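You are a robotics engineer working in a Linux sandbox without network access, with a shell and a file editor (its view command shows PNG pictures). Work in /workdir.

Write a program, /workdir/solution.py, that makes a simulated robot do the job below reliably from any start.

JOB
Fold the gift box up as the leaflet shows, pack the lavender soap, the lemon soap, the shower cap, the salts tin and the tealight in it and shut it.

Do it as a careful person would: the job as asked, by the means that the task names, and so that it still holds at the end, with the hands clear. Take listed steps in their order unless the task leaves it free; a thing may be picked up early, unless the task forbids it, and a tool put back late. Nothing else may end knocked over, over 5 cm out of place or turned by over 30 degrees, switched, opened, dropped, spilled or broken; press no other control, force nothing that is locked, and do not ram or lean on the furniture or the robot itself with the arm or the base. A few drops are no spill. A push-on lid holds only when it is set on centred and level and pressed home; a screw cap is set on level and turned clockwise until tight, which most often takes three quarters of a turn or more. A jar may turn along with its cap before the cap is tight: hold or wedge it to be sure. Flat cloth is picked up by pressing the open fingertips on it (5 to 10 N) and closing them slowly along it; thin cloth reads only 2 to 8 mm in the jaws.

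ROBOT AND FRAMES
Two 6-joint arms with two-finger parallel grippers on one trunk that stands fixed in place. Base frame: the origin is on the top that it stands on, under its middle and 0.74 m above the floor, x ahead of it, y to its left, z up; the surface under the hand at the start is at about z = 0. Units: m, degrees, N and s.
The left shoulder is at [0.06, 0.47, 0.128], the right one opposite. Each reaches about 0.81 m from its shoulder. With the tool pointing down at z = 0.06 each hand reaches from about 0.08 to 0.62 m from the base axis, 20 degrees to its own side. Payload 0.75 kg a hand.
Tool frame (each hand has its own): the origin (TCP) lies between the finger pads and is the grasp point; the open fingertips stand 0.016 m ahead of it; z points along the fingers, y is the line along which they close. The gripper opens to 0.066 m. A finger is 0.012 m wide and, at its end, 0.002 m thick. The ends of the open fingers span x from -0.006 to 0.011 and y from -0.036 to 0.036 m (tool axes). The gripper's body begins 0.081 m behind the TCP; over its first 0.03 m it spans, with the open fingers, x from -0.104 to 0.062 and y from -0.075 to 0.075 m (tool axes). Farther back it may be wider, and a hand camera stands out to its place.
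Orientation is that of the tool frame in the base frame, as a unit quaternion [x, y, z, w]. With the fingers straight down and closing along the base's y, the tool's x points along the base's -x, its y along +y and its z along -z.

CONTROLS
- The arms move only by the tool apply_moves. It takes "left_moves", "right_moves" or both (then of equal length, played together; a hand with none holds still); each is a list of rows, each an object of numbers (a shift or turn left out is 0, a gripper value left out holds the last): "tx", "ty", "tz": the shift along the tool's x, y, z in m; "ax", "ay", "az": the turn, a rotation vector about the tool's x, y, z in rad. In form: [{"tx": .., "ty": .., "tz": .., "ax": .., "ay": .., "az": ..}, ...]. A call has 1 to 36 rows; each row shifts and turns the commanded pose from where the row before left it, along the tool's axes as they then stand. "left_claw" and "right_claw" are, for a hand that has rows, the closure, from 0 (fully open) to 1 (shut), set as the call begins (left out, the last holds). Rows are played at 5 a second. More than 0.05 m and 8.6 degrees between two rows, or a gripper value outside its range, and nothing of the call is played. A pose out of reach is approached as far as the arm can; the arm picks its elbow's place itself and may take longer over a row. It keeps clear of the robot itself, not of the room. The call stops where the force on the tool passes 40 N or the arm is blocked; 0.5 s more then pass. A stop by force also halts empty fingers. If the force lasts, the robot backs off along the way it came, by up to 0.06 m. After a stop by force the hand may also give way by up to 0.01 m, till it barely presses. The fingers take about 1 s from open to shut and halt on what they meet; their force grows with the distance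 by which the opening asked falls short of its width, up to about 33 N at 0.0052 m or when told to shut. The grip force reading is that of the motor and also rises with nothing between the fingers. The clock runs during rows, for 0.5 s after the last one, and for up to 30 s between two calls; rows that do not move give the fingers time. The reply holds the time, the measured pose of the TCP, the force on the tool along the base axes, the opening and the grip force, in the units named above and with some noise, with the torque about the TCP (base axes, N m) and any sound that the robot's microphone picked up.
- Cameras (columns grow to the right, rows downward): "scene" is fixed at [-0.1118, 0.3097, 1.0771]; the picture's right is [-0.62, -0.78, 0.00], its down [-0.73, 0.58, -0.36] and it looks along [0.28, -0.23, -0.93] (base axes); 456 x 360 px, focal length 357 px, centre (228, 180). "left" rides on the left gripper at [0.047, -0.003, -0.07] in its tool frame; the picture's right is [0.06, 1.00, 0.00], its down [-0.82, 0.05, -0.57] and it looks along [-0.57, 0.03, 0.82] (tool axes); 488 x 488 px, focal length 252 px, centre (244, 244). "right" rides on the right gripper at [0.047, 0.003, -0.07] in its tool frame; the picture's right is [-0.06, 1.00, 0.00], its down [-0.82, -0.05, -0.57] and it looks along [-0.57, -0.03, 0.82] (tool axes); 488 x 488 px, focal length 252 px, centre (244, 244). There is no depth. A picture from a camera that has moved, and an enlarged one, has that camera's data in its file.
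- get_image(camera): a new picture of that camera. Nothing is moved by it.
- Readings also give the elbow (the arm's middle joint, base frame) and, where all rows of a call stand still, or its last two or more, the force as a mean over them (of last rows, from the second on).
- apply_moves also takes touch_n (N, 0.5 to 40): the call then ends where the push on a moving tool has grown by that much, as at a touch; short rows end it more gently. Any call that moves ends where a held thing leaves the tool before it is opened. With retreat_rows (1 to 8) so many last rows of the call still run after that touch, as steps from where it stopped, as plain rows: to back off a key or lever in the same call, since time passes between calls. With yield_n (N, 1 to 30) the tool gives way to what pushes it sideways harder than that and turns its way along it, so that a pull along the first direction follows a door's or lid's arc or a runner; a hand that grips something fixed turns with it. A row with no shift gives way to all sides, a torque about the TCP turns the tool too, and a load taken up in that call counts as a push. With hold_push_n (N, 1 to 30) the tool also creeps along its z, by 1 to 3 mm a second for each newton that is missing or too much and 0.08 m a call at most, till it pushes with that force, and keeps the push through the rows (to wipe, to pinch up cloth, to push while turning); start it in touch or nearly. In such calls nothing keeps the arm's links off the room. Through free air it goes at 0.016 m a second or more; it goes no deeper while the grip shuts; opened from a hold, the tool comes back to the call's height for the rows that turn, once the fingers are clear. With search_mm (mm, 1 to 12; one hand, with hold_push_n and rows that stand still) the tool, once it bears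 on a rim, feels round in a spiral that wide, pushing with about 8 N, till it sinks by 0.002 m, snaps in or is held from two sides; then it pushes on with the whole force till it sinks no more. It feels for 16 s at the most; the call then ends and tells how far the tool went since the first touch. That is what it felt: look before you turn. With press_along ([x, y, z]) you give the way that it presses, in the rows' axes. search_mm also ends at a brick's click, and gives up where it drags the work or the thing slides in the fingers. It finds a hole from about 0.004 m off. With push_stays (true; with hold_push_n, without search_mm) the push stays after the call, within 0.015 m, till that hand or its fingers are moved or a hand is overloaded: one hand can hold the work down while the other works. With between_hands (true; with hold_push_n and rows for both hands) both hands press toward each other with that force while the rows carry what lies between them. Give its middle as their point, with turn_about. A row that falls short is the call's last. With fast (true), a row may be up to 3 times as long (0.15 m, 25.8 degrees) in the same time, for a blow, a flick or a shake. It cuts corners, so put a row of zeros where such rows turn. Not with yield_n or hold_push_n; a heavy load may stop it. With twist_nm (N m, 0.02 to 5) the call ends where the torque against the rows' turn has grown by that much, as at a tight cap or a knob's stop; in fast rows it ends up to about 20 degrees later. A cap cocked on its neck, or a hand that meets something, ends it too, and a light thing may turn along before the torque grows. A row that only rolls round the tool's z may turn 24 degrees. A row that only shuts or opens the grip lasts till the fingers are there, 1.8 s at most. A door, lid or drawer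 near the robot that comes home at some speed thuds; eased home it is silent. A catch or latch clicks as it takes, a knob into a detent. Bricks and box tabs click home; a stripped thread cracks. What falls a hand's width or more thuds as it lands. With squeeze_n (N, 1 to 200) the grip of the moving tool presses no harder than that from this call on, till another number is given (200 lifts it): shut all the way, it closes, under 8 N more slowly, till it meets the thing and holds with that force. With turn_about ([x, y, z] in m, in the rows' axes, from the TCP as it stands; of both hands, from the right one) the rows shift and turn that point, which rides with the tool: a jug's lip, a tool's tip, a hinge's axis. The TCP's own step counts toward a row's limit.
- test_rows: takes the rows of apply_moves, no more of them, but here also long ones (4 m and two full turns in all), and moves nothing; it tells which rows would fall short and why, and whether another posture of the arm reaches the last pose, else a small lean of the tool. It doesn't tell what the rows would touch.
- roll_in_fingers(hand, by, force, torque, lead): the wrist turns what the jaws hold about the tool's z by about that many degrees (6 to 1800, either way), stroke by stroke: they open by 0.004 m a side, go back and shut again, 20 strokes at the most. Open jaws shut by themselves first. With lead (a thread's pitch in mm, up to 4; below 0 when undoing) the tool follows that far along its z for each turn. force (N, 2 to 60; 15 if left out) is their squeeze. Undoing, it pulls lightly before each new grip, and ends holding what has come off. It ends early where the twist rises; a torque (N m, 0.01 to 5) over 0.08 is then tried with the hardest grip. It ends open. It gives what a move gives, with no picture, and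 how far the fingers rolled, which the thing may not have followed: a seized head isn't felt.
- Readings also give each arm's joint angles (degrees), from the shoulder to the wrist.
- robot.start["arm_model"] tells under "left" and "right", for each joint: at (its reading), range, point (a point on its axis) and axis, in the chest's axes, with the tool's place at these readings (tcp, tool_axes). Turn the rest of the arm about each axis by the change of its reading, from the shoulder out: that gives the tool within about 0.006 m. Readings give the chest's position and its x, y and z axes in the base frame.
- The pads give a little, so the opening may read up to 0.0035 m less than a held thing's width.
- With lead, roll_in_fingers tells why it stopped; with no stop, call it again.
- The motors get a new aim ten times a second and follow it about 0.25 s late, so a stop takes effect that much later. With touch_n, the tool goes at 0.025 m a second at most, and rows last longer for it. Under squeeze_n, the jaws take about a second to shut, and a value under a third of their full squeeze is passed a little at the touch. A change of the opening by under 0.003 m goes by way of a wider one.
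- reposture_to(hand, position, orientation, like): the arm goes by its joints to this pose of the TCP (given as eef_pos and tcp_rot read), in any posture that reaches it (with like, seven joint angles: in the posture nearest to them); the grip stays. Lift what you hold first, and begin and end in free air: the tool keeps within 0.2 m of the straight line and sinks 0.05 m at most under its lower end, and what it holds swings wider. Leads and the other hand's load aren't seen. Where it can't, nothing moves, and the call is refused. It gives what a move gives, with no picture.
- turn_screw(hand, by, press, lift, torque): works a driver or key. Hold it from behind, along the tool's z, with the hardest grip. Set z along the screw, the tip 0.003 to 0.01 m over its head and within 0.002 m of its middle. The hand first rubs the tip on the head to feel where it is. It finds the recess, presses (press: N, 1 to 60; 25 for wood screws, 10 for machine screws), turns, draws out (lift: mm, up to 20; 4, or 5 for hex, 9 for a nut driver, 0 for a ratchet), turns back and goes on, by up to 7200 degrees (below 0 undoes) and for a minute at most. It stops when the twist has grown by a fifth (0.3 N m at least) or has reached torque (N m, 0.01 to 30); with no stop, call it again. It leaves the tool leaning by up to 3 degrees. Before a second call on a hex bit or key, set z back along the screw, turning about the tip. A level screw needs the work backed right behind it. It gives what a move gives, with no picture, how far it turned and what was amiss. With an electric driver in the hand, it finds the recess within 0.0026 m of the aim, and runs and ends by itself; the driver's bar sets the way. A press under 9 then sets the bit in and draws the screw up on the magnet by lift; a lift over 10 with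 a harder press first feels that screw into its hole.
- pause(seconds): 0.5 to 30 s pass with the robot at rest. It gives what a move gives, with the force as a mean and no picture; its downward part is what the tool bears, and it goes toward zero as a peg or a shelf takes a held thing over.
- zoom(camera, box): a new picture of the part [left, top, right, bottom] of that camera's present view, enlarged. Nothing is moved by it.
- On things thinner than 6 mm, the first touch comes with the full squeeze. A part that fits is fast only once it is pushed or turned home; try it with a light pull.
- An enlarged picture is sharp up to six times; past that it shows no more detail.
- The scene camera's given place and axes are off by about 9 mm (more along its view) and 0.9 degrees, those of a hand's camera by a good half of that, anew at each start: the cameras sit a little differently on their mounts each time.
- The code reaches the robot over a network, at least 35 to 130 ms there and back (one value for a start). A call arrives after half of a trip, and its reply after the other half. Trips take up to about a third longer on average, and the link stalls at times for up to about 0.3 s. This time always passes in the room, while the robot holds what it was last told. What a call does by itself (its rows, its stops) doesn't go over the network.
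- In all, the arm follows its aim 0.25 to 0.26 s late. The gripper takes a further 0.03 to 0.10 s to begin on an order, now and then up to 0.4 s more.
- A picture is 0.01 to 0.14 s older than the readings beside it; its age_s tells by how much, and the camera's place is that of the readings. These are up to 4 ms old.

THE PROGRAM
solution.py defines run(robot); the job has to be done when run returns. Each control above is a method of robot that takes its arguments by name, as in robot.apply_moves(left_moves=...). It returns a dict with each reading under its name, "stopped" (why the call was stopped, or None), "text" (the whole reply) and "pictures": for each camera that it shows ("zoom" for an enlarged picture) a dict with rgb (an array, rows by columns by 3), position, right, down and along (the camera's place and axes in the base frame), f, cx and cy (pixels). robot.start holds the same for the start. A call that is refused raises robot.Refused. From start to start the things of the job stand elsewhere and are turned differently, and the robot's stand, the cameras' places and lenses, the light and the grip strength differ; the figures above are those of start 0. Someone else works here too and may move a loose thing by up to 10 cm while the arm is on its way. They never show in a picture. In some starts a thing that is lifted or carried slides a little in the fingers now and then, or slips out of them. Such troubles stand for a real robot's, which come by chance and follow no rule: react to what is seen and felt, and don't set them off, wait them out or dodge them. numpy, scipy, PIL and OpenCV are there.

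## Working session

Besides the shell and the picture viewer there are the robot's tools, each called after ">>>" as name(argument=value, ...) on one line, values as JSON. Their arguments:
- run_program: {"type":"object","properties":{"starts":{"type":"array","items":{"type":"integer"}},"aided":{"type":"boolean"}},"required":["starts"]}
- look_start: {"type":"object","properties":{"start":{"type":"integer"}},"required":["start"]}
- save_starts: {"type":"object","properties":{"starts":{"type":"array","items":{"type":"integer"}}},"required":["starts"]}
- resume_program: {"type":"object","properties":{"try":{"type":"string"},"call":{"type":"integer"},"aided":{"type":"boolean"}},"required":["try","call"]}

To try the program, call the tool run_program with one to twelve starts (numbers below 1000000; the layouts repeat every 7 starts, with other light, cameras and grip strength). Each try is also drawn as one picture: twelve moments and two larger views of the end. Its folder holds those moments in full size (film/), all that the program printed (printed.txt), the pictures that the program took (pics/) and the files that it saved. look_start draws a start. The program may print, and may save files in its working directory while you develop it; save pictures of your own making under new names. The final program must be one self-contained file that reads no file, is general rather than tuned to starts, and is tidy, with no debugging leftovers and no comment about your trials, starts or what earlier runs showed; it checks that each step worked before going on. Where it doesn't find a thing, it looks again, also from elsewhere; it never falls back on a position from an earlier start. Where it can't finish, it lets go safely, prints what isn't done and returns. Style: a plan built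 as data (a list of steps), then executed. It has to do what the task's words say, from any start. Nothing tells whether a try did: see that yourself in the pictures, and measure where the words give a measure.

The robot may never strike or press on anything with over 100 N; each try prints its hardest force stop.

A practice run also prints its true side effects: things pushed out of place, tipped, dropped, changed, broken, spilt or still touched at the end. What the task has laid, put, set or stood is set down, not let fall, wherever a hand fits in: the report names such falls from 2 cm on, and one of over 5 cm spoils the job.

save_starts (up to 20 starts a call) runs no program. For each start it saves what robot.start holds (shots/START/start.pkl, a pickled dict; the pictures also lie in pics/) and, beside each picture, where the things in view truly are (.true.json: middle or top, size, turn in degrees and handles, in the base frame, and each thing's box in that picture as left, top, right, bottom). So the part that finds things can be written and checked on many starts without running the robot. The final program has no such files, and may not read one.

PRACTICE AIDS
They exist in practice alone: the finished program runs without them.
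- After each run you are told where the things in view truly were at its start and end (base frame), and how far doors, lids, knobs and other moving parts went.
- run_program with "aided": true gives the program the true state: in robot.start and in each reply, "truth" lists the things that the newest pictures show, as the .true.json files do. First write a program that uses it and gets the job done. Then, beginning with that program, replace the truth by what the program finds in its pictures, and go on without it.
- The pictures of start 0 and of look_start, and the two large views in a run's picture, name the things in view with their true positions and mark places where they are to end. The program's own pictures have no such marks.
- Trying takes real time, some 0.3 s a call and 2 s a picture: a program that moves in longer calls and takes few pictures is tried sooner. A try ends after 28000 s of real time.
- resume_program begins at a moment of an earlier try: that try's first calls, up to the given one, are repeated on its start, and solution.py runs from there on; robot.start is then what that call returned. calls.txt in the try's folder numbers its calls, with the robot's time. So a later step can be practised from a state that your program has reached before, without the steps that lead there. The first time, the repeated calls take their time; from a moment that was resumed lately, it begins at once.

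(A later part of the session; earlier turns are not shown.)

View /workdir/tmp/a.png

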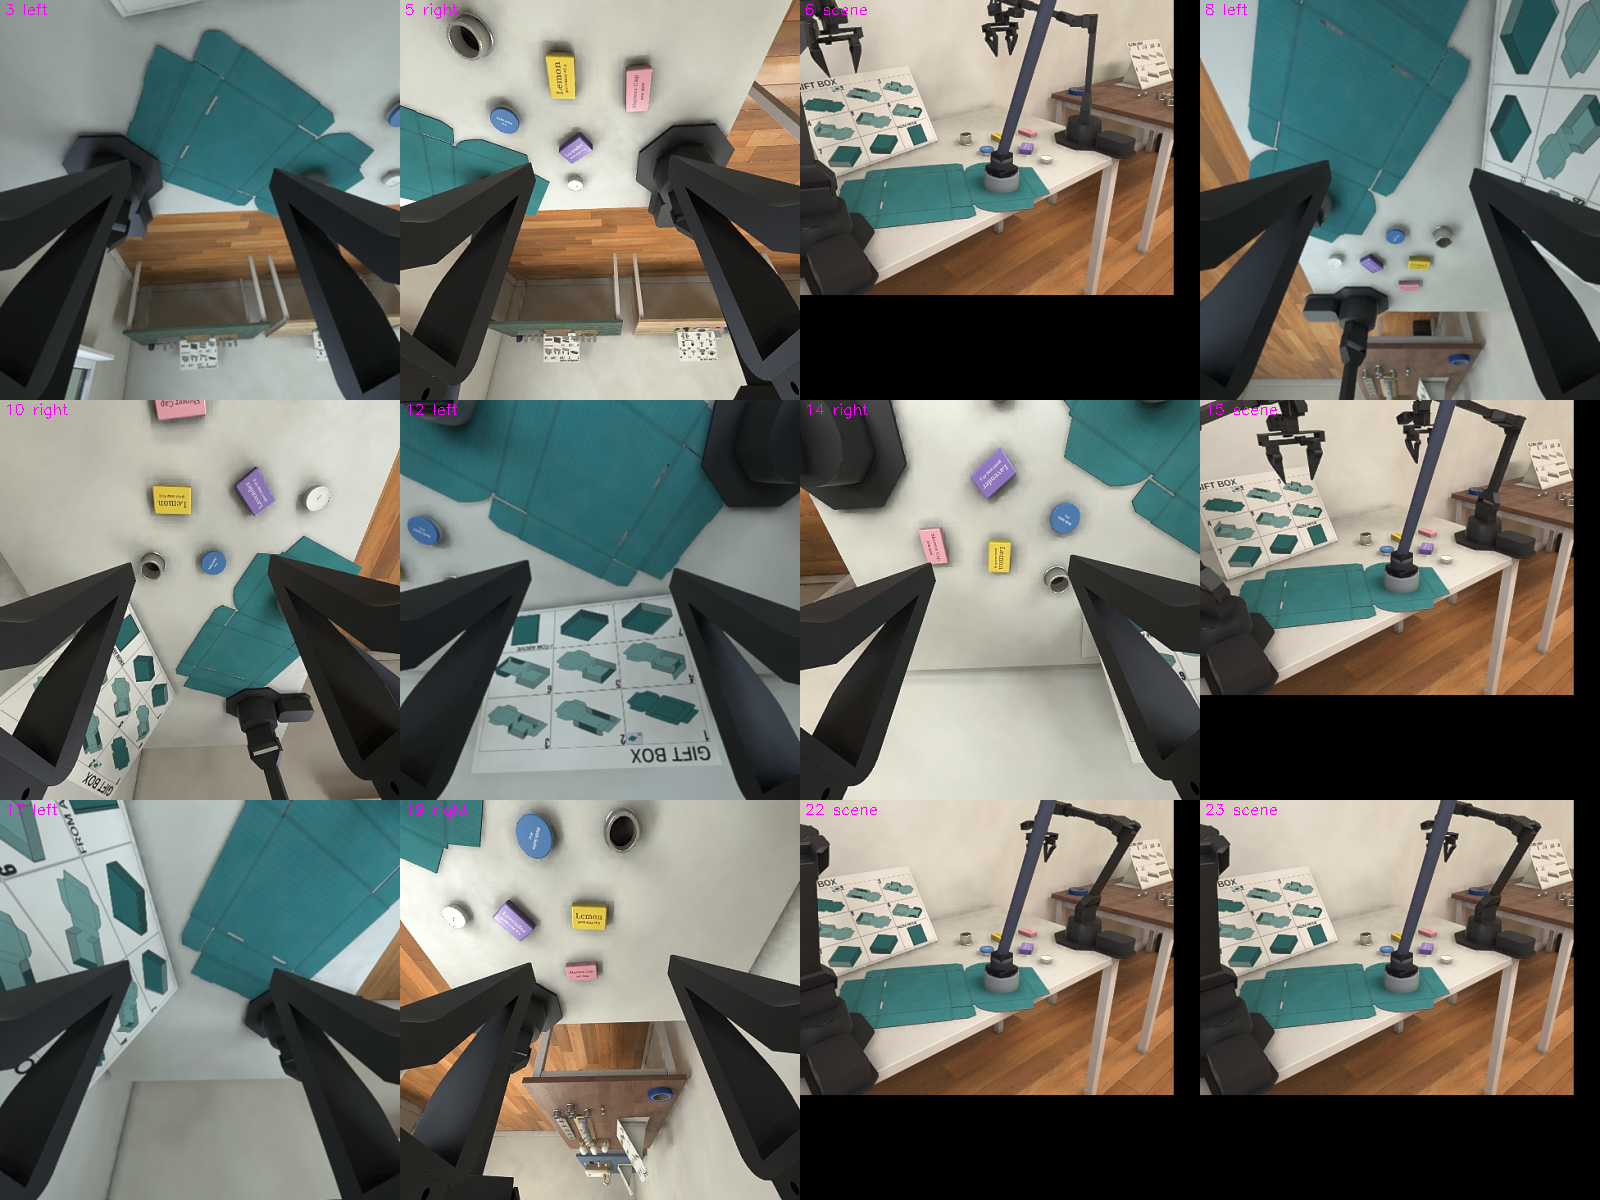

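```bash
cd /workdir && cat src/view.py src/item.py src/ground.py; cat src/plan.py
```

```text
# ---------------------------------------------------------------- pictures
def ramp(values, low, high):
    return np.clip((values - low) / (high - low), 0, 1)


def disc(size):
    return cv2.getStructuringElement(cv2.MORPH_ELLIPSE, (size, size))


def sample(image, uv):
    """Values of a picture at these places; 0 outside."""
    flat_uv = np.float32(uv - 0.5).reshape(-1, 2)
    padded = np.resize(flat_uv, (len(flat_uv) // 1000 + 1, 1000, 2))
    values = cv2.remap(image, padded, None, cv2.INTER_LINEAR).reshape((-1,) + image.shape[2:])
    return values[:len(flat_uv)].reshape(uv.shape[:-1] + image.shape[2:])


def camera_pose(picture):
    return pose(picture["position"], Rotation.from_matrix(np.c_[picture["right"], picture["down"], picture["along"]]).as_matrix())


class View:
    """A picture with its colours sorted: teal is the card, and where it is dark the robot hides what lies behind."""

    def __init__(self, camera, picture, q=None):
        self.camera, self.q, self.pose = camera, q, camera_pose(picture)
        self.f, self.centre = picture["f"], vec(picture["cx"], picture["cy"])
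        rgb = cv2.GaussianBlur(np.float32(picture["rgb"]), (0, 0), 0.6)
        plain = (rgb.min(2) > 0.72 * rgb.max(2)) & (rgb.min(2) > 90)
        white = np.median(rgb[plain], 0) if plain.sum() > 3000 else np.ones(3)
        self.top = np.float32(250 * white.mean() / white.max())  # where the picture is too bright to show more
        self.rgb = np.minimum(rgb * np.float32(white.mean() / white), self.top)
        self.glare = np.float32(self.rgb.min(2) > self.top - 2)
        self.hsv = cv2.cvtColor(self.rgb / 255, cv2.COLOR_RGB2HSV)
        red, green, blue = np.moveaxis(self.rgb, 2, 0)
        self.tint = green - red - np.maximum(blue - 1.15 * green, 0)
        self.teal = ramp(self.tint / (green + red + 20), 0.08, 0.24)
        dark = np.uint8((self.rgb.max(2) < (62 if camera in SIGN else 85)) & (self.teal < 0.5))
        self.clear = np.float32(1 - cv2.dilate(cv2.morphologyEx(dark, cv2.MORPH_OPEN, disc(7)), disc(5)))

    def hide_fingers(self, tool, width):
        """Leave out what the camera's own gripper hides."""
        for s in (1, -1):
            outline = vec((0.02, 0.017, -0.022), (0.011, -0.001, 0.017), (-0.002, -0.0015, 0.017), (-0.03, 0.006, -0.064))
            uv = self.project(apply(tool, (outline + width / 2 * Y) * (1, s, 1)))
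            corners = np.r_[uv, [(uv[-1, 0], 2000), (2000 * s, 2000), (2000 * s, uv[0, 1])]]
            cv2.fillPoly(self.clear, [np.int32(corners)], 0)

    def hide(self, balls):
        """Leave out what lies behind these balls."""
        depths = (balls[:, :3] - self.pose[:3, 3]) @ self.pose[:3, 2]
        ahead = depths > 0.05
        for uv, radius in zip(self.project(balls[ahead, :3]), self.f * balls[ahead, 3] / depths[ahead]):
            cv2.circle(self.clear, np.int32(uv).tolist(), int(radius) + 1, 0, -1)

    def project(self, points):
        local = (points - self.pose[:3, 3]) @ self.pose[:3, :3]
        return np.clip(self.centre + self.f * local[..., :2] / np.maximum(local[..., 2:], 1e-4), -9000, 9000)

    def rays(self, uv):
        return np.concatenate([(uv - self.centre) / self.f, np.ones(uv.shape[:-1] + (1,))], -1) @ self.pose[:3, :3].T

    def pixels(self, step):
        rows, columns = self.clear.shape
        return np.mgrid[step / 2:columns:step, step / 2:rows:step].reshape(2, -1).T

    def normals(self, points, directions):
        """Where edges through these points lie in the picture, and the directions square to them."""
        uv = self.project(points)
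        along = self.project(points + 1e-4 * directions) - uv
        return uv, along[:, ::-1] * (1, -1) / (np.linalg.norm(along, axis=1)[:, None] + 1e-9)

    def leverage(self, points, normals):
        """How far each edge moves along its normal in the picture, for each part of a twist of its point."""
        local = (points - self.pose[:3, 3]) @ self.pose[:3, :3]
        slope = np.c_[normals, -(normals * local[:, :2]).sum(1) / local[:, 2]] * (self.f / local[:, 2:])
        slope = slope @ self.pose[:3, :3].T
        return np.c_[np.cross(points, slope), slope]


STEPS = np.arange(-44, 44.1, 1.0)


def find_steps(tint, inner, clear, uv, normals, reach):
    """How far along each normal a region ends, and whether it was found to end within reach."""
    steps = STEPS[np.abs(STEPS) <= reach.max(initial=0) + 4]
    line = uv[:, None] + steps[:, None] * normals[:, None]
    tint, inner, clear = (sample(image, line) for image in (tint, inner, clear))
    fall = tint[:, 2:-4] - tint[:, 4:-2], tint[:, 1:-5] - tint[:, 3:-3], tint[:, 3:-3] - tint[:, 5:-1]
    drop = np.maximum(inner[:, :-6], inner[:, 1:-5]) - np.minimum(inner[:, 4:-2], inner[:, 5:-1])
    far = np.abs(steps[3:-3]) / (reach[:, None] + 1)
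    valid = (drop > 0.45) & (fall[0] > fall[1]) & (fall[0] >= fall[2]) & (fall[0] > 6) & (clear[:, :-6] * clear[:, 6:] > 0.9)
    best = np.argmax(valid * (far < 1) * (1.5 - far) * drop, 1)
    here, before, after = (a[np.arange(len(uv)), best] for a in fall)
    found = (valid & (far < 1)).any(1)
    return steps[3:-3][best] + 0.5 * (after - before) / np.maximum(2 * here - before - after, 1e-3) * found, found


# ---------------------------------------------------------------- how the card looks
def make_faces():
    """For each plate the planes that bound it, and which of them are printed teal rather than cut."""
    planes, printed = np.zeros((len(PLATES), 9, 4), "f4"), np.ones((len(PLATES), 9), bool)
    planes[:] = (0, 0, -1, 0)
    planes[:, 0] = (0, 0, 1, -CARD)
    for k, (_, outline) in enumerate(PLATES):
        for j, (a, b, normal) in enumerate(sides(outline), 2):
            planes[k, j] = (*normal, 0, -normal @ a)
            printed[k, j] = any(inside(other, (a + b) / 2 + 0.0005 * normal) for _, other in PLATES)
    return planes, printed


PLANES, PRINTED = make_faces()
OWNER = np.array([NAMES.index(name) for name, _ in PLATES])
RIMS = np.array([(OWNER[k], x, y, z, dx, dy, 0) for k, (_, outline) in enumerate(PLATES)
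                 for x, y, dx, dy in along_sides(outline, 0.007) for z in (0, CARD)])


def lineage(name):
    return [name] + lineage(PANELS[name][0]) if name else []


MOVED_BY = np.array([[hinge in lineage(name) for hinge in HINGES] for name in NAMES])


def cast(places, origin, rays):
    """For each ray, how far it goes till it meets the card, whether it meets a teal face, and which panel."""
    planes = (PLANES @ np.linalg.inv(places[OWNER])).astype("f4")
    height, rate = planes @ np.float32([*origin, 1]), planes[..., :3] @ np.float32(rays.T)
    way = -height[..., None] / np.where(np.abs(rate) < 1e-9, np.float32(1e-9), rate)
    entries = np.where(rate < 0, way, np.float32(0))
    entry = entries.max(1)
    entry[(entry >= np.where(rate < 0, np.float32(9), way).min(1)) | (entry == 0)] = np.inf
    plate, each = entry.argmin(0), np.arange(len(rays))
    distance = entry[plate, each]
    return distance, PRINTED[plate, entries[plate, :, each].argmax(1)] & np.isfinite(distance), OWNER[plate]


def rim_points(places, rims):
    T = places[rims[:, 0].astype(int)]
    return np.einsum("nij,nj->ni", T[:, :3, :3], rims[:, 1:4]) + T[:, :3, 3], np.einsum("nij,nj->ni", T[:, :3, :3], rims[:, 4:])


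def visible_rims(view, places):
    """The pieces of the card's edges where teal ends in this view, turned so that their normals point away from it."""
    uv, normals = view.normals(*rim_points(places, RIMS))
    seen = np.flatnonzero(sample(view.clear, uv + vec(-3.5, 3.5)[:, None, None] * normals).min(0) > 0.9)
    probes = uv[seen] + vec(-1, 1, -2.6, 2.6)[:, None, None] * normals[seen]
    distance, teal, _ = (a.reshape(4, -1) for a in cast(places, view.pose[:3, 3], view.rays(probes).reshape(-1, 3)))
    own = (rim_points(places, RIMS[seen])[0] - view.pose[:3, 3]) @ view.pose[:3, 2]
    good = (teal[0] != teal[1]) & (teal[:2] == teal[2:]).all(0) & (distance.min(0) > own - 0.02)
    rims = RIMS[seen[good]]
    rims[teal[1, good], 4:] *= -1
    return rims


# ---------------------------------------------------------------- the items
class Item:
    """A thing to be packed; its pose lies under its middle, with x along its length."""

    def __init__(self, name, size, slot, hue, saturation, skirt):
        self.name, self.size, self.slot, self.round = name, vec(*size), raised(flat(*slot), CARD), size[0] == size[1]
        self.hue, self.saturation, self.skirt = hue, saturation, skirt
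        self.pose, self.sure, self.packings = None, 0.55 if hue is None else 0.45, 0
        self.turns = pose(R=turn(2, np.arange(0, 180, 15) if self.round else [0]))
        x, y, z = self.size / 2
        if self.round:
            self.normals = turn(2, np.arange(0, 360, 15)) @ X
            self.rim, self.cores = x * self.normals, (x - z) * self.normals[::3]
        else:
            edge = np.array(along_sides([(x, -y), (x, y), (-x, y), (-x, -y)], 0.008))
            self.rim, self.normals = edge[:, :3] * (1, 1, 0), edge[:, [3, 2, 0]] * (1, -1, 0)
            self.cores = vec(*[(i * (x - z), j * (y - z), 0) for i in (-1, -0.33, 0.33, 1) for j in (-1, 1)])

    def balls_at(self, places):
        return with_radii(apply(places, self.cores + self.size[2] / 2 * Z), 0.575 * self.size[2])

    @property
    def balls(self):
        return self.balls_at(self.pose)


# name, size, place and turn in the box, hue (None: white), saturation, how far down its sides the colour goes
ITEMS = [("shower cap", (0.068, 0.04, 0.018), (-0.038, -0.03, 0), 341, 0.26, 0.018),
         ("lavender soap", (0.062, 0.042, 0.02), (-0.048, 0.041, 90), 260, 0.35, 0.02),
         ("lemon soap", (0.062, 0.042, 0.02), (0.048, 0.041, 90), 52, 0.6, 0.02),
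         ("salts tin", (0.05, 0.05, 0.02), (0.038, -0.028, 0), 215, 0.55, 0.006),
         ("tealight", (0.038, 0.038, 0.018), (0, 0.043, 0), None, 0, 0)]


# ---------------------------------------------------------------- the table and what stands on it
CELL, CORNER = 0.005, vec(-0.45, -0.75)
GRID = CORNER + CELL * np.stack(np.mgrid[:250, :300], -1)
ROOM = (GRID[..., 0] > -0.25) & (GRID[..., 0] < 0.6)  # a plain wall looks like the table, so the arms keep within this


def lookup(field, points, step=(CELL, CELL, 0.01)):
    n = field.ndim
    index = np.rint((points[..., :n] - np.r_[CORNER, 0][:n]) / step[:n]).astype(int)
    return field[tuple(np.clip(index[..., k], 0, field.shape[k] - 1) for k in range(n))]


def depth(mask):
    """How far each cell lies inside a mask (below 0: outside)."""
    return CELL * (ndimage.distance_transform_edt(mask) - ndimage.distance_transform_edt(~mask))


class Ground:
    """Where the table bears, and the room around things that must not be touched."""

    def __init__(self, table, height):
        self.table = depth(table)
        solid = np.where(ROOM, height, 1)[..., None] >= 0.01 * np.arange(42)
        self.distance = ndimage.distance_transform_edt(~solid, sampling=(CELL, CELL, 0.01)).astype("f4")

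    def gap(self, a):
        return (lookup(self.distance, a) - a[..., 3]).min(-1)

    def card_cost(self, boxes, card, slack=0.0, margin=0.0):
        """What each box pose costs: the card keeps off things and on the table, and what is raised off the robot."""
        costs, high = [], card[:, 2] > 0.008
        for chunk in np.array_split(boxes, len(boxes) // 100 + 1):
            a = with_radii(apply(chunk, card), 0.002)
            room = np.minimum(self.gap(a) - margin, lookup(self.table, a).min(-1) + 0.07)
            cost = 20 * np.maximum(-np.min([post_gap(a, *plinth, 0.02) for plinth in PLINTHS], 0), 0)
            if high.any():
                a = a[:, high]
                room = np.min([room, mast_gap(a, 0.02)] + [post_gap(a, SHOULDER[hand], 0.075, 1) for hand in SIGN]
                              + [post_gap(a, xy, radius - 0.008, 0.045) for xy, radius in PLINTHS], 0)
            costs.append(np.where(room > -slack, cost + 100 * np.maximum(0.012 - room, 0), np.inf))
        return np.concatenate(costs)


# ---------------------------------------------------------------- the plan
class Fold:
    """Work on a crease: how far it is bent and for how many seconds, and where folds (or their sums) must come to rest."""

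    def __init__(self, name, job, action, top, dwell, rest):
        self.name, self.job, self.action, self.top, self.dwell, self.rest = name, job, action, top, dwell, rest
        self.hinges = ",".join(rest).split(",")

    def done(self, cell):
        return cell.doubt(self.name) < SURE and all(
            low < sum(cell.angles[name] for name in names.split(",")) < high for names, (low, high) in self.rest.items())

    def check(self, cell, upset):
        """Measure the outcome; a bad one, or one after a mishap, is measured afresh."""
        if upset or not self.done(cell):
            cell.expect(**{name: (cell.angles[name], 6 if name == "top" else 12) for name in self.hinges})
        cell.measure(self.name)


class Load:
    """An item that has to be packed."""

    def __init__(self, name):
        self.name, self.job, self.action = name, Packing, pack

    def inside(self, cell):
        return cell.items[self.name].pose is not None and cell.holds(cell.items[self.name])

    def done(self, cell):
        """It leaves room for the lid's wings and flap and for the other items; after three tries any place inside will do."""
        item = cell.items[self.name]
        if not self.inside(cell) or item.packings > 2:
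            return self.inside(cell)
        rim = apply(np.linalg.inv(cell.box) @ item.pose, item.rim)
        return (np.abs(rim[:, :2] - (0, 0.006)) < (0.085, 0.08)).all() and all(
            gap(item.balls, other.balls_at(cell.box @ other.slot)) > -0.002 for other in cell.placed() if not cell.holds(other))

    def check(self, cell, upset):
        if all(map(cell.holds, cell.placed())):
            cell.take_stock()


def any_order(cell, parts):
    return {part: part.job(cell, part) for part in parts if not part.done(cell)}


def strays_first(cell, parts):
    """What lies amiss in the box goes first, and the last part waits for all the others."""
    left = [part for part in parts if not part.done(cell)]
    return any_order(cell, [part for part in left if part.inside(cell)] or [part for part in left if part is not parts[-1]] or left)


def in_turn(cell, parts):
    """Only the part that follows the last one done."""
    left = list(itertools.takewhile(lambda part: not part.done(cell), parts[::-1]))[::-1]
    return {part: Series(*[later.job(cell, later) for later in left]) for part in left[:1]}


def each(names, job, action, top, dwell, rest):
    return [Fold(name, job, action, top, dwell, {name: rest}) for name in names]


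def lid_edges(slack):
    return (each(["wing+", "wing-"], flap_job, fold_flap, 159, 7, (86 - slack, 110 + slack))
            + each(["flap"], flap_job, fold_flap, 115, 4, (55 - 3 * slack, 85 + 3 * slack)))


# A step may lock folds at given angles, or begin by measuring its folds afresh.
Step = collections.namedtuple("Step", "title order parts locks afresh", defaults=({}, False))
WALLS = {"front": 89.5, "top": 80.6, "inner": 98.5, "side+": 90, "side-": 90, "front ear+": 89.6, "front ear-": 89.6}
PLAN = [
    Step("fold both sides up", any_order, each(["side+", "side-"], flap_job, fold_flap, 150, 11, (86.5, 101))),
    Step("turn the four ears in", any_order,
         each(["front ear+", "front ear-"], ear_job, tuck_ear, 152, 3, (70, 98))
         + each(["back ear+", "back ear-"], ear_job, tuck_ear, 165, 6, (70, 96))),
    Step("stand the front wall up and roll it over", in_turn, [
        Fold("front", stand_job, stand_front, None, 4, {"front": (35, 110), "top,inner": (44, 220)}),
        Fold("front", roll_job, roll_front, None, 0, {"front": (82, 100), "top,inner": (160, 200)})], WALLS),
    Step("fold the lid's wings and flap up", any_order, lid_edges(0)),
    Step("pack the five items", strays_first, [Load(row[0]) for row in ITEMS]),
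    Step("see that wings and flap still stand", any_order, lid_edges(2), afresh=True),
    Step("raise the back wall and shut the lid", in_turn, [
        Fold("back", back_job, crease_back, 60, 3, {"back,lid": (12, 200)}),
        Fold("lid", raise_job, raise_lid, 60, 4, {"back": (RAISED, 100), "lid": (22, 100)}),
        Fold("lid", tuck_job, tuck_lid, 112, 8, {"back": (82, 95), "back,lid": (176, 200)})]),
]
RETRIES = 14


def finished(cell, step):
    return all(part.done(cell) for part in (step.parts[-1:] if step.order is in_turn else step.parts))


def perform(cell, step):
    """Do the parts of a step, till each is seen to be done."""
    if step.afresh:
        cell.expect(**{part.name: (cell.angles[part.name], 8) for part in step.parts})
        with contextlib.suppress(Trouble):
            cell.measure(*[part.name for part in step.parts])
    tries = len(step.parts) + RETRIES
    while not finished(cell, step):
        if not tries:
            raise Trouble("it did not work in %d more tries" % RETRIES)
        tries -= 1
        part, upset = None, False
        try:
            cell.review()
            part, hands = stage(cell, step)
            part.action(hands, part)
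        except Trouble as trouble:
            print("%s: %s" % (step.title, trouble))
            upset = True
            cell.back_off()
        if part:
            with contextlib.suppress(Trouble):
                part.check(cell, upset)
        cell.caution, cell.setbacks = (0.0, 0) if part and part.done(cell) else (cell.caution, cell.setbacks + 1)
    cell.lock(step.locks)


def run(robot):
    cell, left = Cell(robot), list(PLAN)
    try:
        cell.survey()
        while left:
            perform(cell, left[0])
            left.pop(0)
        print("The box is folded, packed and shut.")
    except (Trouble, robot.Refused) as trouble:
        print("Stopped (%s). Not done: %s." % (trouble, "; ".join(step.title for step in left)))
    with contextlib.suppress(Trouble, robot.Refused):
        cell.back_off()
        cell.rest()
```

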